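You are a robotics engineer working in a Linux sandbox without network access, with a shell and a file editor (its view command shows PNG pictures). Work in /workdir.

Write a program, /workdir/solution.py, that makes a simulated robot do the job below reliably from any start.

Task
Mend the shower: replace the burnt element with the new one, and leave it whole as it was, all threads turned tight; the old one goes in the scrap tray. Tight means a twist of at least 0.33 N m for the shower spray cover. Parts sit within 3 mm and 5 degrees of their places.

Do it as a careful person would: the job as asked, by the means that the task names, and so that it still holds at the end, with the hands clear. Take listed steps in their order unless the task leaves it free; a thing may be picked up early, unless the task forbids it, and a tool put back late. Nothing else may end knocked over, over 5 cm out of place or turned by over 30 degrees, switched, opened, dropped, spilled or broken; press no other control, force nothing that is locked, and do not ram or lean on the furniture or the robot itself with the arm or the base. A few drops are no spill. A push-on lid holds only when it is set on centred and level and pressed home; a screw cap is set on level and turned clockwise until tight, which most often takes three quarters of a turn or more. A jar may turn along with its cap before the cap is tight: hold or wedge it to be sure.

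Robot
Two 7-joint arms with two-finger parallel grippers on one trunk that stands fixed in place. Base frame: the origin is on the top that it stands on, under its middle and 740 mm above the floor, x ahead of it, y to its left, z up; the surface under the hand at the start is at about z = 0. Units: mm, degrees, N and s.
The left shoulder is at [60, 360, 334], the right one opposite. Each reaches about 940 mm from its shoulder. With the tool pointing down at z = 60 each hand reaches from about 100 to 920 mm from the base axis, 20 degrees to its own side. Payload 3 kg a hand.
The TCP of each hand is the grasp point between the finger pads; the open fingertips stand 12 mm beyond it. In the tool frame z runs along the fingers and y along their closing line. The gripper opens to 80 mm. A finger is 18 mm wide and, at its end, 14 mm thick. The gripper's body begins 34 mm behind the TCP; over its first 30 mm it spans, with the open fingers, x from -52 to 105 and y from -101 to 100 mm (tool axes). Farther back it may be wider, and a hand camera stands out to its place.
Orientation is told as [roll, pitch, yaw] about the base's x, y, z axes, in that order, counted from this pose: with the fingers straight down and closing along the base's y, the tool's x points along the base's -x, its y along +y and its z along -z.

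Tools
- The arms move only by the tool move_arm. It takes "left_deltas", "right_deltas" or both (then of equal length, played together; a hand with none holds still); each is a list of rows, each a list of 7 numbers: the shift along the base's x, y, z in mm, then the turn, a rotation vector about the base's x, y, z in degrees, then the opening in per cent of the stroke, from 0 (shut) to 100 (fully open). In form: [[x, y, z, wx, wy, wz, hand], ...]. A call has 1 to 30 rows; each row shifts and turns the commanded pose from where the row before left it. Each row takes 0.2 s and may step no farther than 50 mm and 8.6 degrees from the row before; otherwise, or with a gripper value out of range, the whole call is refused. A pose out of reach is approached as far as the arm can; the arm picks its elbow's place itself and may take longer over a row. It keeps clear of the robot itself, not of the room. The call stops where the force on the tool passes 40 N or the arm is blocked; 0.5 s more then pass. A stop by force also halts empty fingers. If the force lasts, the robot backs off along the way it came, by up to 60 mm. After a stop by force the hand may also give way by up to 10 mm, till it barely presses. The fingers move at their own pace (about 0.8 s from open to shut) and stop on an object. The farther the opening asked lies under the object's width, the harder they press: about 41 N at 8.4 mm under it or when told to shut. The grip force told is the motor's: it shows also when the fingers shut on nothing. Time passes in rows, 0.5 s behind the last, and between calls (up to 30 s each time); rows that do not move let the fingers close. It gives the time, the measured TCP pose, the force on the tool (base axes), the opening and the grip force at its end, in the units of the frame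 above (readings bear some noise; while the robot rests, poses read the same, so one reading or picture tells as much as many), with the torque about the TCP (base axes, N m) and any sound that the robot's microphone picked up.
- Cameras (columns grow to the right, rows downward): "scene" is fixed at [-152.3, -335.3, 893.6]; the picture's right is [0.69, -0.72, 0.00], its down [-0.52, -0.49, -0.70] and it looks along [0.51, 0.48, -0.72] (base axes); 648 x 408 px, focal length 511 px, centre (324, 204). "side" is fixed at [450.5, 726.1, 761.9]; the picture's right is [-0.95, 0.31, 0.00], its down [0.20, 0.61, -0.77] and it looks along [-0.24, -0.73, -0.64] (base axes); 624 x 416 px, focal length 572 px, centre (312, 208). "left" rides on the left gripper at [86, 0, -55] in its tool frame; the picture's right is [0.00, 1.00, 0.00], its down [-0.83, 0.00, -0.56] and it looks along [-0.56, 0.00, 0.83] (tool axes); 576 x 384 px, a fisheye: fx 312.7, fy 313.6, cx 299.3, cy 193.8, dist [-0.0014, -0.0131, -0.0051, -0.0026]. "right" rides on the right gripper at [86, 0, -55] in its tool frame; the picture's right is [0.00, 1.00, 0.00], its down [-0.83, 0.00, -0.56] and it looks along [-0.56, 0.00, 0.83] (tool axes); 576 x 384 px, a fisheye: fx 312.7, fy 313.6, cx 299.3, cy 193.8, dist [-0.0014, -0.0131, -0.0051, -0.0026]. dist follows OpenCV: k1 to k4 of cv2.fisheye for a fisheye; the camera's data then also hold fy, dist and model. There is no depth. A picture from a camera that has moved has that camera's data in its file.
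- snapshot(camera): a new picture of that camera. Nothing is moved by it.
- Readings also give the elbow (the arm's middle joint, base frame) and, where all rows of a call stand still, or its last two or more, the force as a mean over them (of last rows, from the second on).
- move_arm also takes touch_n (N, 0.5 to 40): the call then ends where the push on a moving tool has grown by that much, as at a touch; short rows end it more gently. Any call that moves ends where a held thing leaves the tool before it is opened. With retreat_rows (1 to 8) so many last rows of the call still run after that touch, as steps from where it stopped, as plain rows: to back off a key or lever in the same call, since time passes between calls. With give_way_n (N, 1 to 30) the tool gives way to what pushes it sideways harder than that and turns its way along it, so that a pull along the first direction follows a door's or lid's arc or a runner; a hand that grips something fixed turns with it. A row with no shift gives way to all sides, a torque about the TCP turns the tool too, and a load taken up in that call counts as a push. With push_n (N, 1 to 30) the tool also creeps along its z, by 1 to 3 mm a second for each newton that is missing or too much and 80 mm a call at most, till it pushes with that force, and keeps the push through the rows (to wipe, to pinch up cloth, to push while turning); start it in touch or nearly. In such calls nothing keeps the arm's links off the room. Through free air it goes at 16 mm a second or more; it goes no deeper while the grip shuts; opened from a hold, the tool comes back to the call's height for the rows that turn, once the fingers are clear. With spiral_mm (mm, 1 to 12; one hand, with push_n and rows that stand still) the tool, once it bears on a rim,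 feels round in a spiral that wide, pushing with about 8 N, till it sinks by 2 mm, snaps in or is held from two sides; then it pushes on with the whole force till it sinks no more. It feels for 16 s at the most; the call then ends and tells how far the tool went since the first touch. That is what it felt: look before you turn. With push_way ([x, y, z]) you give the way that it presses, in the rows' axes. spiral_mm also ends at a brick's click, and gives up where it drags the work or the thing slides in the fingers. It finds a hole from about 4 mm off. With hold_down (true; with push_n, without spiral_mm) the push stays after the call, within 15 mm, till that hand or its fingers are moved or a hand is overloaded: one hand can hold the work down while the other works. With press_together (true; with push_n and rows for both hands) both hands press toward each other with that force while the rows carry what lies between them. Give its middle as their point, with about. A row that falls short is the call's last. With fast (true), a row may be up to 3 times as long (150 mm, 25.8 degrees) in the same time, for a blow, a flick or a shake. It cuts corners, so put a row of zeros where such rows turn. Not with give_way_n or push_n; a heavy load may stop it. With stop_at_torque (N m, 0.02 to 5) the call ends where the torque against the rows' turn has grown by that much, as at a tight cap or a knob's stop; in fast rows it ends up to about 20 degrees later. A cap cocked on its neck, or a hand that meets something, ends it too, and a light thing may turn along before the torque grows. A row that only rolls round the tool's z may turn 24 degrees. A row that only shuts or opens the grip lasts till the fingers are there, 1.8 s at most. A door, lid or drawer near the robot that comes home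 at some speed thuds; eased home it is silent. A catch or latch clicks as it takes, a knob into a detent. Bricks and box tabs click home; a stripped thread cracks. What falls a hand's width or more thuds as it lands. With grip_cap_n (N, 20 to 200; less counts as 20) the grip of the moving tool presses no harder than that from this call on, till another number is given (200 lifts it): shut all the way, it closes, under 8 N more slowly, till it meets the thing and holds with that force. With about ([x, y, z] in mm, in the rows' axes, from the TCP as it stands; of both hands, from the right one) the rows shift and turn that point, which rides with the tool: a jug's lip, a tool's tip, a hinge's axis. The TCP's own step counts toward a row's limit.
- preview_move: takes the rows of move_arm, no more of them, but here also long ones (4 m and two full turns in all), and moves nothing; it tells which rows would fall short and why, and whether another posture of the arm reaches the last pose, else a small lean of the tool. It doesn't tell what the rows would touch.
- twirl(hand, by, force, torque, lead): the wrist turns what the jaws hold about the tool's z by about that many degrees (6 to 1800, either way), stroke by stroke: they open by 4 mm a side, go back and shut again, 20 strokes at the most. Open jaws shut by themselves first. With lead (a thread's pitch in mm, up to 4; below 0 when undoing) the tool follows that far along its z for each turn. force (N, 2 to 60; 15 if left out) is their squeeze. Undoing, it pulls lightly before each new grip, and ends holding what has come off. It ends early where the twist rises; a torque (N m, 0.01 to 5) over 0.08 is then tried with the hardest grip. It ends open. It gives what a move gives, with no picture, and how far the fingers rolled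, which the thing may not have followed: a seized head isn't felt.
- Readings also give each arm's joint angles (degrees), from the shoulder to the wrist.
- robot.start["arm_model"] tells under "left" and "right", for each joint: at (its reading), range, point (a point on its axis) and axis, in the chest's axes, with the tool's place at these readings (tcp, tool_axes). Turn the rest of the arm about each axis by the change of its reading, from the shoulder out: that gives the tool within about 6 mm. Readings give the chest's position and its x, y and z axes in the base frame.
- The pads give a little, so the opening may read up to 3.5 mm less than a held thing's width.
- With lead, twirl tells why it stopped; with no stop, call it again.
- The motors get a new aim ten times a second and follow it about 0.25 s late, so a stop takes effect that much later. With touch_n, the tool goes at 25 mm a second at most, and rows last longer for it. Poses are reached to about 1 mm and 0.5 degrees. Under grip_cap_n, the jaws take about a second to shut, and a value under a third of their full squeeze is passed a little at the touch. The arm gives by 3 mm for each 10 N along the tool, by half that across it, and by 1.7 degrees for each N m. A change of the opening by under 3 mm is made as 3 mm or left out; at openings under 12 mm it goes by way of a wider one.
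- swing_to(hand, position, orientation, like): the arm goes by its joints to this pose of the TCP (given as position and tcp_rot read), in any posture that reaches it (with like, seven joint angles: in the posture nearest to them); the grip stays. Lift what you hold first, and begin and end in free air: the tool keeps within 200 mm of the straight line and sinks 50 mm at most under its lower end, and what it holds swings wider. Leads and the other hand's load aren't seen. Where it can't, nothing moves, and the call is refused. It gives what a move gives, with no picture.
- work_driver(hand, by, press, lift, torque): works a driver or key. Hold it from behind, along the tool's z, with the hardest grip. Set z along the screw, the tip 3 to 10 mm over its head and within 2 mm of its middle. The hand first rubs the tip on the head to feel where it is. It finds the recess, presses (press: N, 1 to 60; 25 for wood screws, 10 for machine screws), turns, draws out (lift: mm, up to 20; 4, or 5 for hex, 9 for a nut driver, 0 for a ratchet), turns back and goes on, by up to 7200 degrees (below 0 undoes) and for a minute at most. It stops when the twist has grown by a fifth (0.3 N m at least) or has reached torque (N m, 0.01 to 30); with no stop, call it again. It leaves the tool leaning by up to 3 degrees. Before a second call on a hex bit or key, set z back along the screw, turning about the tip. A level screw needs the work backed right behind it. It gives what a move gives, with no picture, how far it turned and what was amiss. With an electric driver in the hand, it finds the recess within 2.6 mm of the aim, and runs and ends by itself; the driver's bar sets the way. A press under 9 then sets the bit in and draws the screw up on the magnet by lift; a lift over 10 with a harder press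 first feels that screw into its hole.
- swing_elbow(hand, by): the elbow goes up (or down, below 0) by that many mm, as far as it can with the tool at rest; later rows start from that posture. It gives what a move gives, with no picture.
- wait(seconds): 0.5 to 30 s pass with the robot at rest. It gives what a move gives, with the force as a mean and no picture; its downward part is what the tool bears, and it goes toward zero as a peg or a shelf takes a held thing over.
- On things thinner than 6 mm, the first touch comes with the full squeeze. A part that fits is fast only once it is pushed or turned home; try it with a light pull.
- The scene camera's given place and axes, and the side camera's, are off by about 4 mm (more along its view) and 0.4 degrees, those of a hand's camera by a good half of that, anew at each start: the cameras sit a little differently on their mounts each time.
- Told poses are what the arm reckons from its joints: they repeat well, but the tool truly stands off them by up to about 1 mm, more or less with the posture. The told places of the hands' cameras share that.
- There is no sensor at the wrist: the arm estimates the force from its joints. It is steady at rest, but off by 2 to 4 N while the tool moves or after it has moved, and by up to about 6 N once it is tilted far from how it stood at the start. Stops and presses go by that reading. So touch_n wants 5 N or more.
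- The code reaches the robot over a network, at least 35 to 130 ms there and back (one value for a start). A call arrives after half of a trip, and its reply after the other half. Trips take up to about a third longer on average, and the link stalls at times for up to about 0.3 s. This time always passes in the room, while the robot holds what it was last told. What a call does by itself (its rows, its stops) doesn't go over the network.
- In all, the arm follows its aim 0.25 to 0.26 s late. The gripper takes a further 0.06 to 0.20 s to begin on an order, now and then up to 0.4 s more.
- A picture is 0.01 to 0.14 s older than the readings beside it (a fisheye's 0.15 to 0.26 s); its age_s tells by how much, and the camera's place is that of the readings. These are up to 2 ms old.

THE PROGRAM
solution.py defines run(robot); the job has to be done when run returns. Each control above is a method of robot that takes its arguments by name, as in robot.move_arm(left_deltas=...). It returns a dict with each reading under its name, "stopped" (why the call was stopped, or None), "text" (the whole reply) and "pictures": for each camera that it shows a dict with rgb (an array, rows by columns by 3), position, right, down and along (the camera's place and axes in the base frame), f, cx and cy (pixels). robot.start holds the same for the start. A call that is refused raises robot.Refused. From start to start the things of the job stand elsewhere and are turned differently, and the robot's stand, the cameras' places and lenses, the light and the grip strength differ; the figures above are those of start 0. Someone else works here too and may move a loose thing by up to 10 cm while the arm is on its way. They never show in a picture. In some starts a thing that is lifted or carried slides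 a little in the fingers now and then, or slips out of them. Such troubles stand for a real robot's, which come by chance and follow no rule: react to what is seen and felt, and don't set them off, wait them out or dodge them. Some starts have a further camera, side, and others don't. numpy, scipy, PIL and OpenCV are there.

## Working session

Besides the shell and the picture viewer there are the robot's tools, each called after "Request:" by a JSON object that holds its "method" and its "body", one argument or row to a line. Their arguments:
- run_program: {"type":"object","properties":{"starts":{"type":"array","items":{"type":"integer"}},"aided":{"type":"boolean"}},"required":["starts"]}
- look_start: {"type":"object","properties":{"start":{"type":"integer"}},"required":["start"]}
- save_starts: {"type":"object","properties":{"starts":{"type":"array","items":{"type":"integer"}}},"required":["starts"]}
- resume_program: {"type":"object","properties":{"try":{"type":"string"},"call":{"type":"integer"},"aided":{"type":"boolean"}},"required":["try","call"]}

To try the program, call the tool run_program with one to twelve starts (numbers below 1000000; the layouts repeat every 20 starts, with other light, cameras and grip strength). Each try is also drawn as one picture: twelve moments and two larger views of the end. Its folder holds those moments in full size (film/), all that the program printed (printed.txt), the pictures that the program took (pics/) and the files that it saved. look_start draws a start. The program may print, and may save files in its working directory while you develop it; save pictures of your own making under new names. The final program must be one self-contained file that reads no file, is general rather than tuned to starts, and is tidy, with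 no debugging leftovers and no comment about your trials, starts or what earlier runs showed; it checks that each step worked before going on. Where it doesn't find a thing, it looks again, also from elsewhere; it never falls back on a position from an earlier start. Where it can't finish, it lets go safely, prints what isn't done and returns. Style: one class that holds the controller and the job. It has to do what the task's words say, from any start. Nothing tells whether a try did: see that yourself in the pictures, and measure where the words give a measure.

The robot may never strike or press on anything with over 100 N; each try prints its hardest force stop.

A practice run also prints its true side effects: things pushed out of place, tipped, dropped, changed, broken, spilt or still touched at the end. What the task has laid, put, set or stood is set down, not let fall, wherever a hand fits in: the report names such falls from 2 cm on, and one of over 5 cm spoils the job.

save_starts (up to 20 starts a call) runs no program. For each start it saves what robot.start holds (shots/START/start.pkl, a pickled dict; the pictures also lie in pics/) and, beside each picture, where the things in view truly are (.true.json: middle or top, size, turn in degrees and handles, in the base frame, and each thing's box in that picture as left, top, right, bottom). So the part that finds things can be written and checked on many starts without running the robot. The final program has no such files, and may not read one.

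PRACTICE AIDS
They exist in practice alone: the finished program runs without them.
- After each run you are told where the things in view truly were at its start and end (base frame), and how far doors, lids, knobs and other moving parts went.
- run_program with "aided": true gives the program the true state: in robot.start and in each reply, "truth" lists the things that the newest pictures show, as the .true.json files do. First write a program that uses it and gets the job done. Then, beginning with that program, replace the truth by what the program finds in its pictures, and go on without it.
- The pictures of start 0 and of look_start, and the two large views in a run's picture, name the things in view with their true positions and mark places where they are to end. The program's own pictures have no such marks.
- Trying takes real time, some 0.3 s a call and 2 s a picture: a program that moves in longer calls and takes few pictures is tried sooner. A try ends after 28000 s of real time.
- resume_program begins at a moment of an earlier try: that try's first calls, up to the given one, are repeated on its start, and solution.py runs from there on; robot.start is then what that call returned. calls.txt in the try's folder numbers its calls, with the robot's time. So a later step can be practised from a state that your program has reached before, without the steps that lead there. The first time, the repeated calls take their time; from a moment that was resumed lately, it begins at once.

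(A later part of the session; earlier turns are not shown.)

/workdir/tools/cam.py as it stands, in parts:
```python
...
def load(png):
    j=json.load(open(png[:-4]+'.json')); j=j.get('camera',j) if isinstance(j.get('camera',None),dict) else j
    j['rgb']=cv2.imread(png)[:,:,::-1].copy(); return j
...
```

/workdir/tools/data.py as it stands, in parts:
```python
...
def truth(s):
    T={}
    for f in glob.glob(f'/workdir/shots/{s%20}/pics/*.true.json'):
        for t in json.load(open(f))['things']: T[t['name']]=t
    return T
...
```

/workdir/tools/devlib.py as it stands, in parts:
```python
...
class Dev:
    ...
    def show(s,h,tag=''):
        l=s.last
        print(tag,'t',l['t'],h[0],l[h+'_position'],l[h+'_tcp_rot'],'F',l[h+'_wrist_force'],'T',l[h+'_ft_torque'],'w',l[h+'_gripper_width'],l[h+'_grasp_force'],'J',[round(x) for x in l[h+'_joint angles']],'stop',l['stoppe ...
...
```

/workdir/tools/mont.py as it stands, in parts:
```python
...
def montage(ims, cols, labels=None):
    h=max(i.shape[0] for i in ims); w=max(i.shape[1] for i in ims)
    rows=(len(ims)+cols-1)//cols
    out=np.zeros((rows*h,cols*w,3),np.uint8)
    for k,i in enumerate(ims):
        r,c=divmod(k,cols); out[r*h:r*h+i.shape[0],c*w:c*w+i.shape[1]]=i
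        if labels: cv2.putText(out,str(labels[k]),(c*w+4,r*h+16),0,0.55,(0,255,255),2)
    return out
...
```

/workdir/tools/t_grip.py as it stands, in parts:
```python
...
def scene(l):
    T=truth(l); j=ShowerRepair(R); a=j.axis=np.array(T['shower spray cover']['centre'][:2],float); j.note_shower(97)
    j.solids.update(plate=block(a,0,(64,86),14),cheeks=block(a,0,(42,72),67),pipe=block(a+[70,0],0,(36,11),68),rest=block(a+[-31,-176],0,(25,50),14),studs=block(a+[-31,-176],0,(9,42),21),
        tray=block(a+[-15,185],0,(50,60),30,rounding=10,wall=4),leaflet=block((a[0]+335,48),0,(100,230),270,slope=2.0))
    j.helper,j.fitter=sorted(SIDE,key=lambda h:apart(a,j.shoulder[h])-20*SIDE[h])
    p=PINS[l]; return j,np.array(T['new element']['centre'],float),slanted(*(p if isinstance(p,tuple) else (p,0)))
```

```bash
cd /workdir; ls tools exp; cat tools/mock.py | head -150
```

```text
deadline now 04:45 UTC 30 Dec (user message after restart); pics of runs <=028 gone
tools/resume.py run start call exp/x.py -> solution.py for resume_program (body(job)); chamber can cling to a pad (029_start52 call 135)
exp:
cling.py
e1.py
e10.py
e11.py
e12.py
e13.py
e14.py
e15.py
e16.py
e17.py
e18.py
e2.py
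e3.py
e4.py
e5.py
e6.py
e7.py
e8.py
e9.py

tools:
br.sh
build.sh
cam.py
ctx.sh
data.py
devlib.py
devlog.py
joints.py
kin.py
lastpics.sh
lg.sh
mk.sh
mock.py
mont.py
offline.py
pr.sh
replay.py
resume.py
rot.py
show.py
t_cal.py
t_elem.py
t_grip.py
t_park.py
t_pins.py
t_rings.py
t_survey.py
"""A crude stand-in for the robot, to shake out slips of the pen: python3 tools/mock.py layout slip_rate seed"""
import sys, random, numpy as np, importlib.util
sys.path.insert(0,'/workdir/tools'); from data import truth
spec=importlib.util.spec_from_file_location('solution','/workdir/solution.py'); S=importlib.util.module_from_spec(spec); spec.loader.exec_module(S)
from scipy.spatial.transform import Rotation as Rot
L,RATE,SEED=int(sys.argv[1]),float(sys.argv[2]),int(sys.argv[3]); random.seed(SEED)
T=truth(L); P=S.PARTS; UP=S.UP; at=S.at
AX=np.array(T['shower spray cover']['centre'][:2],float); TRAY=AX+[-15,185]
class Robot:
    class Refused(Exception): pass
    def __init__(s):
        s.t=0; s.n=0; s.cmd={h:(np.array([640.,250*d,400]),S.attitude(0)) for h,d in S.SIDE.items()}; s.now=dict(s.cmd)
        s.w=dict.fromkeys(S.SIDE,80.); s.held=dict.fromkeys(S.SIDE); s.j={h:s.est(h) for h in S.SIDE}; s.F=dict.fromkeys(S.SIDE,0.)
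        s.stack=['burnt element','chamber','strainer','cover']; s.rise=0; s.loose=0
        e=T['new element']; s.table={'new element':(at(e['centre'],11.5),S.heading(e['yaw']+90+180*(SEED%2)))}
        s.start=dict(s.reply(),**{'chest position':[0,0,334],'arm_model':{h:{'point':[None,np.array([60,360*d,0.])]} for h,d in S.SIDE.items()}})
    def est(s,h):
        p,R=s.cmd[h]; return S.SIDE[h]*(S.yaw_and_lean(R)[0]-S.bearing(p-207*R[:,2]-[60,360*S.SIDE[h],0]))
    def top(s): return (P[s.stack[-1]]['top']+s.rise*(s.stack[-1]=='cover')+s.loose) if s.stack else 92
    def reply(s,**k):
        r=dict(t=s.t,stopped=None,text='',heard=None); r.update(k)
        for h,(p,R) in s.now.items():
            r.update({h+'_position':p.round(1).tolist(),h+'_tcp_rot':Rot.from_matrix(R@S.DOWN).as_euler('xyz',degrees=True).round(1).tolist(),h+'_wrist_force':[0,0,s.F[h]],h+'_gripper_width':s.w[h],h+'_grasp_force':0,h+'_joint angles':[0]*6+[s.j[h]]})
        return r
    def preview_move(s,**k): return dict(text='every row is in reach')
    def snapshot(s,camera):
        p,R=s.now[camera]; s.t+=.3; M=np.array([[0,1,0],[-0.8284,0,-0.5602],[-0.5602,0,0.8284]])@R.T
        return dict(pictures={camera:dict(rgb=np.full((384,576,3),99,np.uint8),position=p+R@S.CAMERA,right=M[0],down=M[1],along=M[2],f=312,fy=312,cx=299,cy=193,dist=[0,0,0,0])})
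    def twirl(s,hand,**k): s.rise=0; s.t+=25; s.held[hand]=None; s.w[hand]=70; return s.reply(stopped='the twist rose to the torque asked for')
    def release(s,h,drop=False):
        name=s.held[h]; s.held[h]=None; p,R=s.now[h]
        if name in s.stack or name in s.held.values(): return
        if S.apart(p,AX)<5 and name!='burnt element': s.stack.append(name); s.rise=6.3; s.loose=1.4*('push' in P[name] and not s.snapped)
        else:
            c=p+R@s.rel[0]; a=R@s.rel[1]
            if S.apart(c,AX)<110: c=c+[130,0,0]
            s.table[name]=(at(c,11.5),S.heading(S.bearing(a)))
    def move_arm(s,touch_n=None,grip_cap_n=None,stop_at_torque=None,**k):
        (key,rows),=k.items(); h=key[:-7]; heard=None; s.t+=.6; s.n+=1; assert 1<=len(rows)<=30
        for r in rows:
            w=np.array(r[3:6]); p,R=s.cmd[h]; assert all(type(v) is float for v in r),r
            if np.linalg.norm(r[:3])>50 or np.linalg.norm(w)>(24 if np.linalg.norm(np.cross(w,R[:,2]))<.5 else 8.6) or not 0<=r[6]<=100: print('ROW',r); raise SystemExit
            s.t+=.2; before=s.est(h); p,R=s.cmd[h]=(p+r[:3],S.turn(w)@R); s.j[h]+=S.wrap(s.est(h)-before)
            if not -209<s.j[h]<119 and abs(R[2,2])>.9: print('J7',h,round(s.j[h]),p.round())
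            name=s.held[h]; near=S.apart(p,AX)<5; low,high=-99,9999
            if name in s.stack:
                if name=='cover': s.rise=min(6.3,s.rise+w[2]/180)
                if name=='cover' and s.rise<6: low=high=s.z0+(s.rise-s.r0)
                elif p[2]>s.z0+8: s.stack.pop(); s.loose=0; s.snapped=False
            elif name and near: low=P[name]['top']-P[name]['depth']+P[name].get('thread',0)+1.4*('push' in P[name] and not s.snapped)
            elif name: low=P[name]['height']-P[name]['depth'] if 'rings' in P[name] else 4*(S.apart(p,TRAY)<50)-(S.element_points(*s.rel)@R[2]).min()
            elif near and s.w[h]<10: low=s.top()+12
            q=at(p,np.clip(p[2],low,high)); s.F[h]=3.3*(q[2]-p[2]); s.now[h]=(q,R)
            if near and s.F[h]>22:
                if name and 'push' in P[name] and not s.snapped: s.snapped=True; heard='snap'
                elif not name and s.loose: s.loose=0; heard='snap'
            if s.F[h]>(touch_n or 40): s.cmd[h]=s.now[h]; s.F[h]=0; return s.reply(stopped='touch')
            want=r[6]*.8
            if name and want>s.w[h]+1: s.release(h); name=None
            elif name and name not in s.stack and q[2]>low+3 and random.random()<RATE: print('   (slip)',name,q.round()); s.release(h); s.w[h]=0; s.cmd[h]=s.now[h]; return s.reply(stopped='left the tool')
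            if not name:
                got=None
                if want<5 and s.w[h]>25:
                    o=[x for x in S.SIDE if x!=h][0]
                    if near and s.stack and q[2]-12<s.top(): got=s.stack[-1]; s.z0=q[2]; s.r0=s.rise; s.rel=(12.5*UP,UP)
                    elif s.held[o] and np.linalg.norm(s.now[o][0]-q)<40: got=s.held[o]; s.rel=(12.5*UP,UP)
                    for n,(c,a) in list(s.table.items()):
                        if S.apart(c,q)<24 and q[2]<70: got=n; s.rel=(R.T@(c-q),R.T@a) if 'rings' not in P[n] else (0*UP,UP); del s.table[n]
                s.held[h]=got; s.snapped=False
                s.w[h]=want if not got else 46 if 'element' in got and abs(s.rel[1][1])>.8 else P[got]['width']
        return s.reply(heard=heard)
R=Robot()
S.past_the_hand=lambda *a:None; S.without=lambda v,*a:v
S.find_shower=lambda v:AX.copy(); S.find_leaflet=lambda v:S.block((AX[0]+335,48),0,(100,230),270,slope=2.0)
S.find_cradle=lambda v,a:dict(plate=S.block(a,0,(64,86),15),cheeks=S.block(a,0,(42,72),67),pipe=S.block(a+[70,0],0,(36,11),68))
S.find_board=lambda v,name,*a:(TRAY,0) if name=='red' else (AX+[-31,-176],0)
S.loose_things=lambda v,look,*a,**k:[at(c,14) for n,(c,_) in R.table.items() if P[n]['look']==look]
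S.spray_holes=lambda v,t:t; S.fit_mount=lambda *a:(np.zeros(6),AX.copy(),0)
S.find_standing=lambda v,part,near:next((c[:2] for n,(c,_) in R.table.items() if P[n] is part and S.apart(c,near)<15),None)
S.find_lying=lambda v,look,near,reach=20:next(((c,a,1) for n,(c,a) in R.table.items() if 'element' in n and P[n]['look']==look and S.apart(c,near)<reach),None)
S.find_pair=lambda *a:(np.array([.3,.8]),80.)
S.sample=lambda v,name,g:1.*(name=='seen')+(name=='red')*(1-S.in_all(v,name,g))
S.in_any=lambda v,name,g:((g[...,0]>0)&((g[...,0]<AX[0]+230)|(abs(g[...,1]-48)>260))&(g[...,0]<700)&(abs(g[...,1])<680))*1.
S.in_all=lambda v,name,g:(np.linalg.norm(g[...,:2]-R.table.get('burnt element',(np.zeros(3),))[0][:2],axis=-1)<12)*1.
import traceback; S.ValueError=type("Never",(Exception,),{})
S.run(R); print('layout',L,'t',round(R.t),'calls',R.n,R.stack,R.rise,{n:c[:2].round().tolist() for n,(c,_) in R.table.items()},'tray',TRAY)
```

```bash
cd /workdir; cat tools/t_grip.py; echo ------; cat tools/data.py; echo ------; cat tools/replay.py; echo ------; cat tools/resume.py; echo -----; cat tools/devlog.py; echo; cat tools/ctx.sh tools/br.sh; nproc; df -h . | tail -1
```

```text
import sys, numpy as np, importlib.util, time
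sys.path.insert(0,'/workdir/tools'); from data import truth
spec=importlib.util.spec_from_file_location('solution','/workdir/solution.py'); S=importlib.util.module_from_spec(spec); spec.loader.exec_module(S)
globals().update({k:v for k,v in vars(S).items() if not k.startswith('__')})
np.set_printoptions(precision=1,suppress=True,linewidth=200)
PINS={0:70,1:38,2:-44,3:-110,4:102,5:180,6:(120,24),7:0,8:92,9:-22,10:121,11:16,12:123,13:19,14:-43,15:48,16:-80,17:(181,37),18:12,19:79}
class R:
    start={'chest position':[0,0,334],'arm_model':{h:{'point':[None,np.array([60,360*d,0.])]} for h,d in SIDE.items()},**{h+'_position':[0,0,0] for h in SIDE},**{h+'_tcp_rot':[0,0,0] for h in SIDE}}
def scene(l):
    T=truth(l); j=ShowerRepair(R); a=j.axis=np.array(T['shower spray cover']['centre'][:2],float); j.note_shower(97)
    j.solids.update(plate=block(a,0,(64,86),14),cheeks=block(a,0,(42,72),67),pipe=block(a+[70,0],0,(36,11),68),rest=block(a+[-31,-176],0,(25,50),14),studs=block(a+[-31,-176],0,(9,42),21),
        tray=block(a+[-15,185],0,(50,60),30,rounding=10,wall=4),leaflet=block((a[0]+335,48),0,(100,230),270,slope=2.0))
    j.helper,j.fitter=sorted(SIDE,key=lambda h:apart(a,j.shoulder[h])-20*SIDE[h])
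    p=PINS[l]; return j,np.array(T['new element']['centre'],float),slanted(*(p if isinstance(p,tuple) else (p,0)))
------
import sys,glob,json,os; sys.path.insert(0,'/workdir/tools')
from cam import *; from mont import montage
def truth(s):
    T={}
    for f in glob.glob(f'/workdir/shots/{s%20}/pics/*.true.json'):
        for t in json.load(open(f))['things']: T[t['name']]=t
    return T
def pics(run): return [f for f in sorted(glob.glob(f'/workdir/runs/{run}/pics/*.png'),key=lambda f:int(os.path.basename(f).split('_')[0])) if '/000_' not in f]
------
"""exec this: load the program's own views of a dev run."""
import pickle, glob, os, json
exec(open('/workdir/tools/offline.py').read())
from mont import montage
def rundir(run, start): return sorted(glob.glob(f'/workdir/runs/*{run}_start{start}'))[-1]
def snaps(d):
    st = pickle.load(open(d + '/states.pkl', 'rb'))
    fs = [f for f in sorted(glob.glob(d + '/pics/*.png'), key=lambda f: int(os.path.basename(f).split('_')[0])) if not os.path.basename(f).startswith('000_')]
    assert len(fs) == len(st), (len(fs), len(st))
    for (n, s), f in zip(sorted(st.items()), fs): s['file'] = f; s['n'] = n
    return st
def view_of(s):
    v = mkview(s['file'], s['tint'] or None, s['width'])
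    tool = v['tool']; v = corrected(v, np.array(s['mount'])); v['seen'] = past_the_hand(v, *tool, s['width'])
    v['solids'] = {a: {b: np.array(c) if isinstance(c, list) else c for b, c in x.items()} for a, x in s['solids'].items()}
    v['truth'] = {t['name']: t for t in s['truth'] or []}; v['state'] = s
    return v
def unhid(v, but=None):
    return without(v, [s for n, s in v['solids'].items() if n not in (but, 'plate', 'rest', 'studs', 'tray', 'element', *ELEMENTS)])
def bgr(v): return np.ascontiguousarray(v['rgb'][..., ::-1]).astype(np.uint8)
------
"""resume.py run start call script.py: builds a solution.py that restores the job's state and runs script's body(job)."""
import sys, pickle, glob, re, subprocess, numpy as np
run, start, call, script = sys.argv[1], sys.argv[2], int(sys.argv[3]), sys.argv[4]
d = sorted(glob.glob(f'/workdir/runs/*{run}_start{start}'))[-1]
st = pickle.load(open(d + '/states.pkl', 'rb')); log = open(d + '/log.txt').read()
near = st[max(n for n in st if n <= call)]
last = {s['hand']: s for n, s in sorted(st.items())}
fitter = re.search(r'over_shower\(.*\n(?:.*\n)*?\s*#\d+ move_ (\w)', log).group(1)
datum = float(re.search(r'touch_down -> ([\d.]+)', log).group(1)) - 166
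s0 = pickle.load(open(f'/workdir/shots/{int(start) % 20}/start.pkl', 'rb'))
state = dict(solids={a: {b: (float(c) if isinstance(c, np.floating) else c) for b, c in v.items()} for a, v in near['solids'].items()}, mount={h: last[h]['mount'] for h in last}, tint={h: last[h]['tint'] for h in last},
             fitter={'l': 'left', 'r': 'right'}[fitter], datum=datum, arm={h: dict(point=np.array(s0['arm_model'][h]['point']).tolist()) for h in last}, chest=list(map(float, s0['chest position'])))
subprocess.run(['/workdir/tools/build.sh', 'dev'])
open('/workdir/solution.py', 'a').write(f'''
inf = np.inf
_STATE = {state!r}
{open(script).read()}
def run(robot):
    import pickle
    robot.start.setdefault('arm_model', _STATE['arm']); robot.start.setdefault('chest position', _STATE['chest'])
    p = _Proxy(robot); job = p.job = ShowerRepair(p)
    job.solids.update({{a: {{b: np.array(c) if isinstance(c, list) else c for b, c in x.items()}} for a, x in _STATE['solids'].items()}})
    job.mount = {{h: np.array(m) for h, m in _STATE['mount'].items()}}; job.tint = _STATE['tint']; job.datum = _STATE['datum']
    job.fitter = _STATE['fitter']; job.helper = OTHER[job.fitter]; job.axis = job.solids['stack']['centre']; job.top = job.solids['stack']['top']
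    job.places = {{a: s['centre'] for a, s in job.solids.items() if a in PARTS or a == 'tray'}}
    job.opening = {{h: min(80, job.width(h)) for h in SIDE}}
    def overview():
        for hand in SIDE:
            axes = attitude(0, (0, 28, 0)); job.stand_by(OTHER[hand]); job.opening[hand] = 0
            job.travel(hand, (np.array([220, SIDE[hand] * 175, 440]) - axes @ CAMERA, axes)); job.overview.append(job.look(hand))
        job.solids.update(find_cradle(job.overview, job.axis))
    job.take_overview = overview
    try: body(job)
    except Exception:
        _LOG.append(_tb.format_exc()); print('FAILED', _tb.format_exc().splitlines()[-1], 'call', p.n)
    finally:
        print('t', job.reading['t'], 'calls', p.n)
        open('log.txt', 'w').write('\\n'.join(_LOG) + '\\n'); pickle.dump(p.states, open('states.pkl', 'wb'))
''')
print(state['fitter'], datum, list(state['solids']))
-----


# ---- development logging (never in the final file) ----
import inspect as _inspect, traceback as _tb, time as _time
_LOG = []
def _fmt(x, d=0):
    if isinstance(x, dict): return '<view>' if 'light' in x else '{' + ','.join(f'{k}:{_fmt(v)}' for k, v in x.items()) + '}'
    if isinstance(x, np.ndarray):
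        if x.shape == (3, 3):
            y, l = yaw_and_lean(x); return f'R({y:.0f};{l[0]:.0f},{l[1]:.0f})'
        return '[' + ' '.join(f'{v:.1f}' if abs(v) > 2 else f'{v:.2f}' for v in x.ravel()) + ']' if x.size <= 8 else f'<{x.shape}>'
    if isinstance(x, (list, tuple)): return '(' + ', '.join(_fmt(v) for v in x) + ')' if len(x) <= 5 else f'<{len(x)}>'
    if isinstance(x, (float, np.floating)): return f'{x:.2f}'
    return str(x)
_depth = [0]
def _log(s): _LOG.append('  ' * _depth[0] + s)
def _wrap(name, f):
    def g(*a, **k):
        _log(f'{name}({", ".join([_fmt(v) for v in a if not isinstance(v, ShowerRepair)] + [n + "=" + _fmt(v) for n, v in k.items()])})')
        _depth[0] += 1; n = len(_LOG)
        try: r = f(*a, **k)
        except Exception as e:
            _log(f'!! {type(e).__name__}: {e}'); raise
        finally: _depth[0] -= 1
        if r is not None:
            if len(_LOG) == n: _LOG[-1] += ' -> ' + _fmt(r)
            else: _log(f'{name} -> ' + _fmt(r))
        return r
    return g
_QUIET = set('pose yaw force width last_joint unhidden wrist easy_yaw strain gaps carried clearance waypoints rows route in_reach play move shift back_off look check_loads grip_height note_shower note_place note_tray note_load free_places rate_grip element_grips relax let_go travel settle excess shower_top roll_room lying_at stand_by go_to_first'.split())
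for _n, _f in list(vars(ShowerRepair).items()):
    if _inspect.isfunction(_f) and not _n.startswith('_') and _n not in _QUIET and not _inspect.isgeneratorfunction(_f): setattr(ShowerRepair, _n, _wrap(_n, _f))
for _n in [n for n in globals() if n.startswith('find_')] + ['spray_holes', 'fit_mount', 'loose_things']:
    globals()[_n] = _wrap(_n, globals()[_n])
_fo = fit_outline
def fit_outline(*a, **k):
    r = _fo(*a, **k); _log('outline ' + _fmt(r)); return r
_eg = ShowerRepair.element_grips
def _eg2(self, *a):
    r = _eg(self, *a); _log('element_grips ' + _fmt(a) + f' n{len(r)} ' + (_fmt(r[0]) if r else '')); return r
ShowerRepair.element_grips = _eg2
class _Proxy:
    def __init__(s, robot): s.r = robot; s.start = robot.start; s.Refused = robot.Refused; s.n = 0; s.job = None; s.states = {}
    def __getattr__(s, name):
        def call(**k):
            s.n += 1
            r = getattr(s.r, name)(**k)
            h = k.get('hand') or k.get('camera') or ('left' if 'left_deltas' in k else 'right')
            if name == 'preview_move':
                if 'every row' not in r['text']: _log(f'#{s.n} preview {r["text"][:200]!r}')
                return r
            rows = k.get(h + '_deltas', [])
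            o = ' '.join(f'{a}={v}' for a, v in k.items() if not a.endswith('deltas') and a not in ('hand', 'camera'))
            ex = {a: v for a, v in r.items() if not a.startswith(('left_', 'right_', 'chest')) and 'joints allow' not in a and a not in ('t', 'text', 'pictures', 'truth', 'stops so far') and v}
            if name == 'snapshot':
                r0, r = r, dict(s.job.reading, pictures=r['pictures'], truth=r.get('truth')); _log(f'#{s.n} snap {h}')
            elif h in SIDE:
                _log(f'#{s.n} {name[:5]} {h[0]} n{len(rows)} {o} t{r["t"]:.0f} {r[h + "_position"]} {r[h + "_tcp_rot"]} F{r.get(h + "_mean force", r[h + "_wrist_force"])} w{r[h + "_gripper_width"]} g{r[h + "_grasp_force"]} J{[round(j) for j in r[h + "_joint angles"]]} {ex or ""}'.replace(', ', ','))
                for t in (r.get('truth') or []):
                    if s.job.load[h] and s.job.load[h]['name'].split()[-1] in t['name'] and 'centre' in t: _log(f'   held {t["name"]} {t["centre"]} t{t["tilt"]}')
            if name == 'snapshot':
                s.states[s.n] = dict(hand=h, mount=s.job.mount[h].tolist(), tint=[float(t) for t in s.job.tint.get(h, [])], width=r[h + '_gripper_width'],
                                     poses={a: (r[a + '_position'], r[a + '_tcp_rot']) for a in SIDE}, origin=[float(v) for v in r['pictures'][h]['position']],
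                                     solids={a: {b: (c.tolist() if isinstance(c, np.ndarray) else c) for b, c in v.items()} for a, v in s.job.solids.items()},
                                     stack=[f.function for f in _inspect.stack()[1:14] if f.function not in ('g', 'call')], truth=r.get('truth'))
                if r.get('truth'):
                    _log('   T ' + '; '.join(f'{t["name"].replace("shower ", "")} {t["centre"]} y{t["yaw"]:.0f} t{t["tilt"]}'.replace('.0', '').replace(', ', ',') for t in r['truth'] if 'centre' in t and 'leaflet' not in t['name']))
            return r
        return call
def run(robot):
    import pickle
    p = _Proxy(robot); job = p.job = ShowerRepair(p)
    try: job.mend()
    except Exception:
        _LOG.append(_tb.format_exc()); print('FAILED', _tb.format_exc().splitlines()[-1], 'call', p.n)
    finally:
        print('t', job.reading['t'], 'calls', p.n)
        open('log.txt', 'w').write('\n'.join(_LOG) + '\n'); pickle.dump(p.states, open('states.pkl', 'wb'))

#!/bin/bash
# ctx.sh run start pattern before after [nth]
f=$(ls -d /workdir/runs/*${1}_start$2)/log.txt
n=$(grep -n -- "$3" $f | sed -n "${6:-1}p" | cut -d: -f1); a=$((n-$4)); [ $a -lt 1 ] && a=1
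sed -n "$a,$((n+$5))p" $f | sed 's/{top:[^}]*}/P/; s/^ *//; s/move_ //' | cut -c1-${W:-200}
#!/bin/bash
# brief log
f=$(ls -d /workdir/runs/*${1}_start$2)/log.txt
cat -n $f | sed 's/^ *\([0-9]*\)\t/\1 /' | grep -v "^[0-9]* *#[0-9]* move_" | grep -v -e "^[0-9]* *T " -e find_leaflet -e find_cradle -e spray_holes -e " held " -e "views_of" -e " snap " | sed 's/{top:[^}]*}/P/; s/^\([0-9]*\) \( *\)\2/\1 \2/' | cut -c1-${W:-170}
2
/dev/vda        252G  1.8G   80G   3% /
```

```bash
cd /workdir; ls runs | tr '\n' ' '; ls runs/029_start53; ls shots | tr '\n' ' '; cat tools/show.py
```

```text
002_start1 003_start1 004_start1 005_start1 006_start1 007_start1 008_start1 009_start1 010_start1 011_start1 012_start1 013_start1 014_start1 015_start1 016_start1 017_start1 018_start1 019_start7 020_start0 020_start1 020_start2 020_start3 020_start4 020_start5 020_start6 020_start7 020_start8 020_start9 021_start1 022_start1 023_start1 024_start1 025_start0 025_start1 025_start2 025_start3 025_start4 025_start5 025_start6 025_start7 025_start8 025_start9 026_start1 027_start10 027_start11 027_start12 027_start13 027_start14 027_start15 027_start16 027_start17 027_start18 027_start19 027_start22 027_start25 028_start43 028_start44 029_start40 029_start42 029_start45 029_start46 029_start47 029_start50 029_start52 029_start53 029_start54 029_start55 029_start56 029_start57 030_start52 031_start52 032_start52 calls.txt
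film
film.png
log.txt
pics
printed.txt
solution.py
states.pkl
0 1 10 11 12 13 14 15 16 17 18 19 2 3 4 5 6 7 8 9 # show.py run start cols scale n1 n2 ... [c]
exec(open('/workdir/tools/replay.py').read())
run, start, cols, sc = sys.argv[1], sys.argv[2], int(sys.argv[3]), float(sys.argv[4])
st = snaps(rundir(run, start)); cl = 'c' in sys.argv[5:]
ims, labs = [], []
for n in [int(a) for a in sys.argv[5:] if a != 'c']:
    v = view_of(st[n])
    for im in [bgr(v)] + ([classes(unhid(v))] if cl else []):
        ims.append(cv2.resize(im, None, fx=sc, fy=sc, interpolation=cv2.INTER_AREA if sc < 1 else cv2.INTER_CUBIC)); labs.append(f'{n} {st[n]["stack"][1:3]}')
cv2.imwrite('/workdir/v/show.png', montage(ims, cols, labs))
```

```bash
cd /workdir; python3 - <<'E'
import sys,glob,cv2,json,numpy as np
sys.path.insert(0,'tools'); from mont import montage
from data import truth
ims=[];labs=[]
for l in (2,5,6,7,10,12,13,14,15,17,18,0):
    f=f'shots/{l}/pics/000_scene.png'
    fs=glob.glob(f'shots/{l}/pics/*scene.png'); im=cv2.imread(fs[0])
    T=json.load(open(fs[0].replace('.png','.true.json')))['things']
    b=[t for t in T if t['name']=='shower spray cover'][0]['box']
    cx,cy=(b[0]+b[2])/2,(b[1]+b[3])/2+15
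    x0,y0=int(max(0,cx-110)),int(max(0,cy-80))
    c=np.zeros((160,220,3),np.uint8); p=im[y0:y0+160,x0:x0+220]; c[:p.shape[0],:p.shape[1]]=p
    ims.append(cv2.resize(c,None,fx=2,fy=2,interpolation=cv2.INTER_CUBIC)); 
    t=truth(l); labs.append(f'{l} {np.round(np.array(t["new element"]["centre"])-np.r_[t["shower spray cover"]["centre"][:2],0])}')
cv2.imwrite('v/show.png',montage(ims,4,labs))
for l in range(20):
    t=truth(l); print(l,t["shower spray cover"]["centre"][:2],np.round(np.array(t["new element"]["centre"])-np.r_[t["shower spray cover"]["centre"][:2],0]),t["new element"]['tilt'])
E
```

```text
0 [275.0, 0.0] [  64. -185.   12.] 90
1 [275.0, 0.0] [  29. -244.   12.] 90
2 [275.0, 0.0] [-73. -95.  12.] 90
3 [275.0, 100.0] [-100. -162.   12.] 90
4 [225.0, -50.0] [  72. -101.   12.] 90
5 [275.0, -100.0] [  4. 114.  11.] 90
6 [275.0, 100.0] [ -48. -241.   19.] 112
7 [275.0, 0.0] [-33. 114.  11.] 90
8 [275.0, 0.0] [-105. -152.   12.] 90
9 [275.0, 0.0] [-109.  -98.   12.] 90
10 [225.0, 50.0] [  14. -188.   12.] 90
11 [275.0, 0.0] [  62. -190.   12.] 90
12 [175.0, 0.0] [-119. -147.   12.] 90
13 [275.0, 100.0] [  73. -138.   12.] 90
14 [225.0, -50.0] [-97.   4.  12.] 90
15 [275.0, -50.0] [-106.  -32.   12.] 90
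16 [275.0, 0.0] [  31. -141.   12.] 90
17 [275.0, -200.0] [75. 48. 21.] 119
18 [275.0, 50.0] [ -14. -108.   11.] 90
19 [275.0, 0.0] [-111. -174.   12.] 90
```

View /workdir/v/show.png

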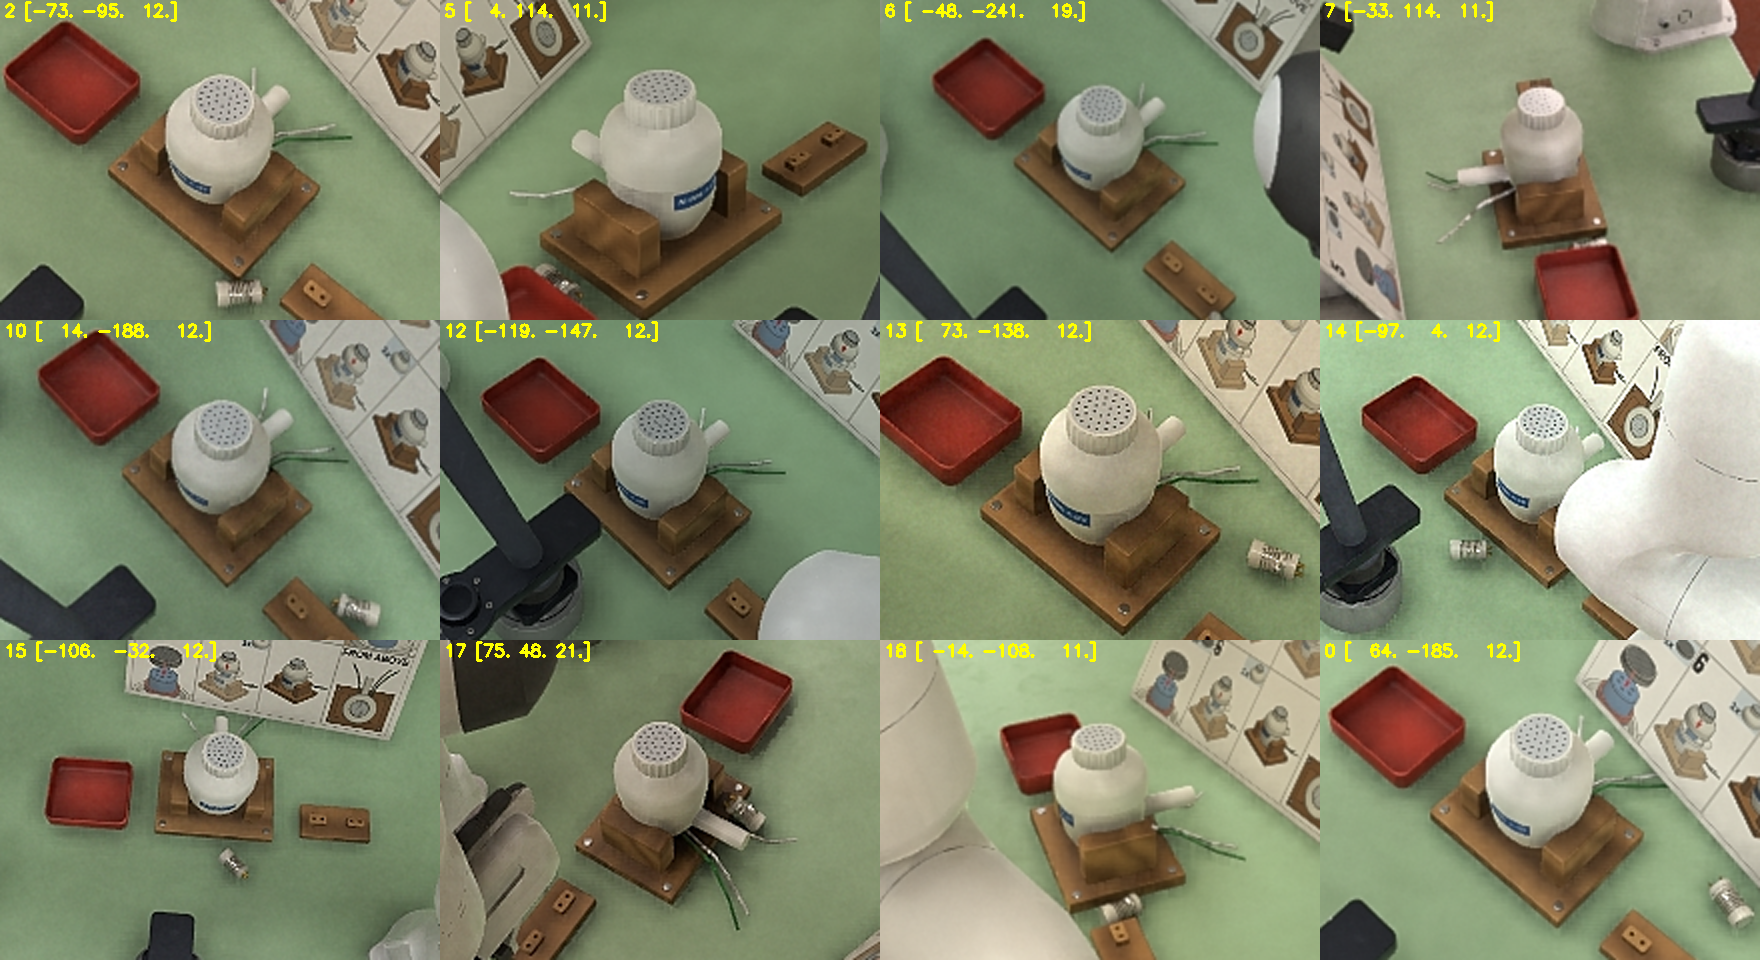

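```bash
cd /workdir; W=230 tools/br.sh 029 53 | grep -n -A45 "pick_for_passing" | head -75 | cut -d- -f2- | grep -v outline
```

```text
170:415    pick_for_passing(new element)
416     locate_element(left, new element)
424      find_lying((<view>), pale, [343.6 -27.6 11.5], reach=100)
435      find_lying -> ([346.1 -34.3 11.9], [0.32 -0.95 0.02], 0.47)
442      find_lying((<view>, <view>), pale, [346.1 -34.3 11.5])
453      find_lying -> ([346.2 -34.1 11.5], [0.31 -0.95 0.00], 0.64)
454     locate_element -> ([346.2 -34.1 11.5], [0.31 -0.95 0.00])
455     pick_element(left, new element, [346.2 -34.1 11.5], [0.31 -0.95 0.00], True)
456      element_grips (left, [346.2 -34.1 11.5], [0.31 -0.95 0.00], True) n0 
457     pick_element -> False
458     pick_anyhow(new element, ([346.2 -34.1 11.5], [0.31 -0.95 0.00]))
459      element_grips (left, [346.2 -34.1 11.5], [0.31 -0.95 0.00], False) n12 {pose:([345.4 -35.6 19.7], R(120;5,-7)),opening:45.94,width:20,depth:8.33,cost:5.00,room:17.20,strain:0.79}
460      element_grips (right, [346.2 -34.1 11.5], [0.31 -0.95 0.00], False) n12 {pose:([345.0 -34.8 19.9], R(118;5,-8)),opening:45.32,width:20,depth:8.56,cost:2.41,room:16.78,strain:0}
461      locate_element(right, new element)
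470       find_lying((<view>), pale, [346.2 -34.1 11.5], reach=100)
481       find_lying -> ([347.3 -35.2 11.5], [0.31 -0.95 0.00], 0.49)
-
479:984    pick_for_passing(new element)
985     locate_element(left, new element)
993      find_lying((<view>), pale, [159.7 0.30 11.5], reach=100)
1004      find_lying -> ([158.1 1.70 11.5], [-0.76 -0.64 0.00], 0.56)
1011      find_lying((<view>, <view>), pale, [158.1 1.70 11.5])
1022      find_lying -> ([158.3 1.71 11.6], [-0.77 -0.64 0.00], 0.63)
1023     locate_element -> ([158.3 1.71 11.6], [-0.77 -0.64 0.00])
1024     pick_element(left, new element, [158.3 1.71 11.6], [-0.77 -0.64 0.00], True)
```

```bash
cd /workdir; W=230 tools/br.sh 029 57 | grep -e "pick_" -e "!!" -e element_grips -e "find_lying" -e "lay_down" -e "approach" | sed -n 8,70p
```

```text
302       approach -> True
334     approach(left, [273.9 -199.2 145.9])
336     approach -> True
352       approach(left, [460.0 280.0 16.5], step=3)
354       approach -> True
384     approach(left, [273.9 -199.2 132.4])
386     approach -> True
399       approach(left, [560.0 320.0 50.0], step=3)
401       approach -> True
431     approach(left, [273.9 -199.2 125.4])
433     approach -> True
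453     lay_down(left, ([259.9 -14.1 0.00]), 4)
462        approach(left, [254.7 -12.2 44.7], step=3)
466        approach -> True
512    pick_for_passing(new element)
533      find_lying((<view>), pale, [229.2 62.0 11.5], reach=100)
540      find_lying((<view>), pale, [209.6 -43.0 11.5], reach=100)
555      find_lying((<view>), pale, [376.6 -152.1 11.5], reach=100)
566      find_lying -> ([354.3 -153.2 12.6], [-1.00 -0.02 -0.05], 0.61)
573      find_lying((<view>, <view>), pale, [354.3 -153.2 11.5])
584      find_lying -> ([354.4 -153.3 12.6], [-1.00 -0.01 -0.05], 0.76)
586     pick_element(right, new element, [354.4 -153.3 12.6], [-1.00 -0.01 -0.05], True)
587      element_grips (right, [354.4 -153.3 12.6], [-1.00 -0.01 -0.05], True) n0 
588     pick_element -> False
589     pick_anyhow(new element, ([354.4 -153.3 12.6], [-1.00 -0.01 -0.05]))
590      element_grips (left, [354.4 -153.3 12.6], [-1.00 -0.01 -0.05], False) n6 {pose:([374.4 -151.8 19.9], R(5;-10,42)),opening:33.35,width:20,depth:9.00,cost:15.63,room:7.67,strain:0.10}
591      element_grips (right, [354.4 -153.3 12.6], [-1.00 -0.01 -0.05], False) n6 {pose:([374.4 -151.8 19.8], R(5;-10,42)),opening:33.30,width:20,depth:9.00,cost:15.51,room:7.69,strain:0}
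599       find_lying((<view>), pale, [354.4 -153.3 11.5], reach=100)
610       find_lying -> ([354.2 -151.9 12.4], [-1.00 -0.01 -0.05], 0.71)
617       find_lying((<view>, <view>), pale, [354.2 -151.9 11.5])
628       find_lying -> ([354.3 -152.4 12.1], [-1.00 0.00 -0.03], 0.81)
630      pick_element(right, new element, [354.3 -152.4 12.1], [-1.00 0.00 -0.03], False)
631       element_grips (right, [354.3 -152.4 12.1], [-1.00 0.00 -0.03], False) n6 {pose:([374.5 -151.4 18.9], R(4;-7,44)),opening:32.98,width:20,depth:9.00,cost:14.65,room:8.61,strain:0}
637       approach(right, [374.5 -151.4 18.9])
640       approach -> False
644       !! RuntimeError: the new element is no longer where it was seen
645      !! RuntimeError: the new element is no longer where it was seen
646     !! RuntimeError: the new element is no longer where it was seen
647    !! RuntimeError: the new element is no longer where it was seen
666    pick_for_passing(new element)
676      find_lying((<view>), pale, [354.3 -152.4 11.5], reach=100)
687      find_lying -> ([348.3 -158.1 22.8], [-0.67 -0.19 0.72], 0.62)
694      find_lying((<view>, <view>), pale, [348.3 -158.1 11.5])
705      find_lying -> ([348.3 -158.3 22.6], [-0.67 -0.20 0.71], 0.68)
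707     pick_element(right, new element, [348.3 -158.3 22.6], [-0.67 -0.20 0.71], True)
708      element_grips (right, [348.3 -158.3 22.6], [-0.67 -0.20 0.71], True) n0 
709     pick_element -> False
710     pick_anyhow(new element, ([348.3 -158.3 22.6], [-0.67 -0.20 0.71]))
711      element_grips (left, [348.3 -158.3 22.6], [-0.67 -0.20 0.71], False) n9 {pose:([362.5 -152.4 19.6], R(23;-23,39)),opening:31.61,width:20,depth:9.00,cost:11.59,room:6.02,strain:0.39}
712      element_grips (right, [348.3 -158.3 22.6], [-0.67 -0.20 0.71], False) n7 {pose:([360.6 -152.2 21.2], R(27;-28,36)),opening:32.41,width:20,depth:9.04,cost:11.05,room:6.01,strain:0}
720       find_lying((<view>), pale, [348.3 -158.3 11.5], reach=100)
731       find_lying -> ([347.9 -157.1 22.6], [-0.68 -0.19 0.71], 0.68)
738       find_lying((<view>, <view>), pale, [347.9 -157.1 11.5])
749       find_lying -> ([347.9 -157.3 22.2], [-0.68 -0.20 0.71], 0.74)
751      pick_element(right, new element, [347.9 -157.3 22.2], [-0.68 -0.20 0.71], False)
752       element_grips (right, [347.9 -157.3 22.2], [-0.68 -0.20 0.71], False) n6 {pose:([354.6 -152.4 26.9], R(28;-32,39)),opening:32.72,width:20,depth:9.27,cost:11.67,room:6.00,strain:0}
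755       approach(right, [354.6 -152.4 26.9])
758       approach -> False
759       !! RuntimeError: something is in the way of the new element
760      !! RuntimeError: something is in the way of the new element
761     !! RuntimeError: something is in the way of the new element
762    !! RuntimeError: something is in the way of the new element
781    pick_for_passing(new element)
```

```bash
cd /workdir; W=230 tools/br.sh 029 53 | awk '$1>480 && $1<760' | grep -v -e outline -e find_lying -e "press" -e approach | head -60
```

```text
500      locate_element -> ([347.2 -35.1 11.6], [0.30 -0.95 0.00])
501      pick_element(right, new element, [347.2 -35.1 11.6], [0.30 -0.95 0.00], False)
502       element_grips (right, [347.2 -35.1 11.6], [0.30 -0.95 0.00], False) n12 {pose:([346.2 -35.5 19.0], R(120;3,-7)),opening:46.32,width:20,depth:7.52,cost:2.87,room:16.32,strain:0}
512       grip(right, 20, 30)
514       grip -> True
518      pick_element -> True
519     pick_anyhow -> right
520     put_down(right)
521      lay_down(right, [160.0 0.00 1.00])
522       set_down(right, <126>, 37.80)
532        touch_down(right, 19.31, 11.31)
555        touch_down -> 19.60
558     locate_element(left, new element)
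597     locate_element -> ([159.1 3.6 11.5], [-0.77 -0.64 0.00])
598     pick_element(left, new element, [159.1 3.6 11.5], [-0.77 -0.64 0.00], True)
599      element_grips (left, [159.1 3.6 11.5], [-0.77 -0.64 0.00], True) n0 
600     pick_element -> False
601     pick_anyhow(new element, ([159.1 3.6 11.5], [-0.77 -0.64 0.00]))
602      element_grips (left, [159.1 3.6 11.5], [-0.77 -0.64 0.00], False) n12 {pose:([157.2 1.76 18.1], R(-149;10,-10)),opening:44.81,width:20,depth:6.77,cost:1.77,room:18.00,strain:0}
603      element_grips (right, [159.1 3.6 11.5], [-0.77 -0.64 0.00], False) n12 {pose:([159.1 3.6 16.0], R(40;-0,0)),opening:42.03,width:20,depth:4.50,cost:-1.25,room:25.87,strain:0}
604      locate_element(right, new element)
642      locate_element -> ([159.9 3.6 11.5], [-0.76 -0.65 0.00])
643      pick_element(right, new element, [159.9 3.6 11.5], [-0.76 -0.65 0.00], False)
644       element_grips (right, [159.9 3.6 11.5], [-0.76 -0.65 0.00], False) n12 {pose:([159.9 3.6 16.0], R(40;-0,0)),opening:42.03,width:20,depth:4.50,cost:-1.25,room:25.18,strain:0}
652       grip(right, 20, 30)
654       grip -> True
658      pick_element -> True
659     pick_anyhow -> right
660     put_down(right)
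661      lay_down(right, [160.0 0.00 1.00])
662       set_down(right, <126>, 37.40)
666        touch_down(right, 16.00, 8.00)
692        touch_down -> 15.60
695     locate_element(left, new element)
734     locate_element -> ([157.0 3.1 11.5], [-0.78 -0.63 0.00])
735     pick_element(left, new element, [157.0 3.1 11.5], [-0.78 -0.63 0.00], True)
736      element_grips (left, [157.0 3.1 11.5], [-0.78 -0.63 0.00], True) n0 
737     pick_element -> False
738     pick_anyhow(new element, ([157.0 3.1 11.5], [-0.78 -0.63 0.00]))
739      element_grips (left, [157.0 3.1 11.5], [-0.78 -0.63 0.00], False) n12 {pose:([155.9 1.84 18.3], R(-148;10,-9)),opening:44.38,width:20,depth:6.93,cost:1.52,room:17.99,strain:0}
740      element_grips (right, [157.0 3.1 11.5], [-0.78 -0.63 0.00], False) n12 {pose:([157.0 3.1 16.0], R(39;-0,0)),opening:42.05,width:20,depth:4.50,cost:-1.25,room:27.83,strain:0}
741      locate_element(right, new element)
```

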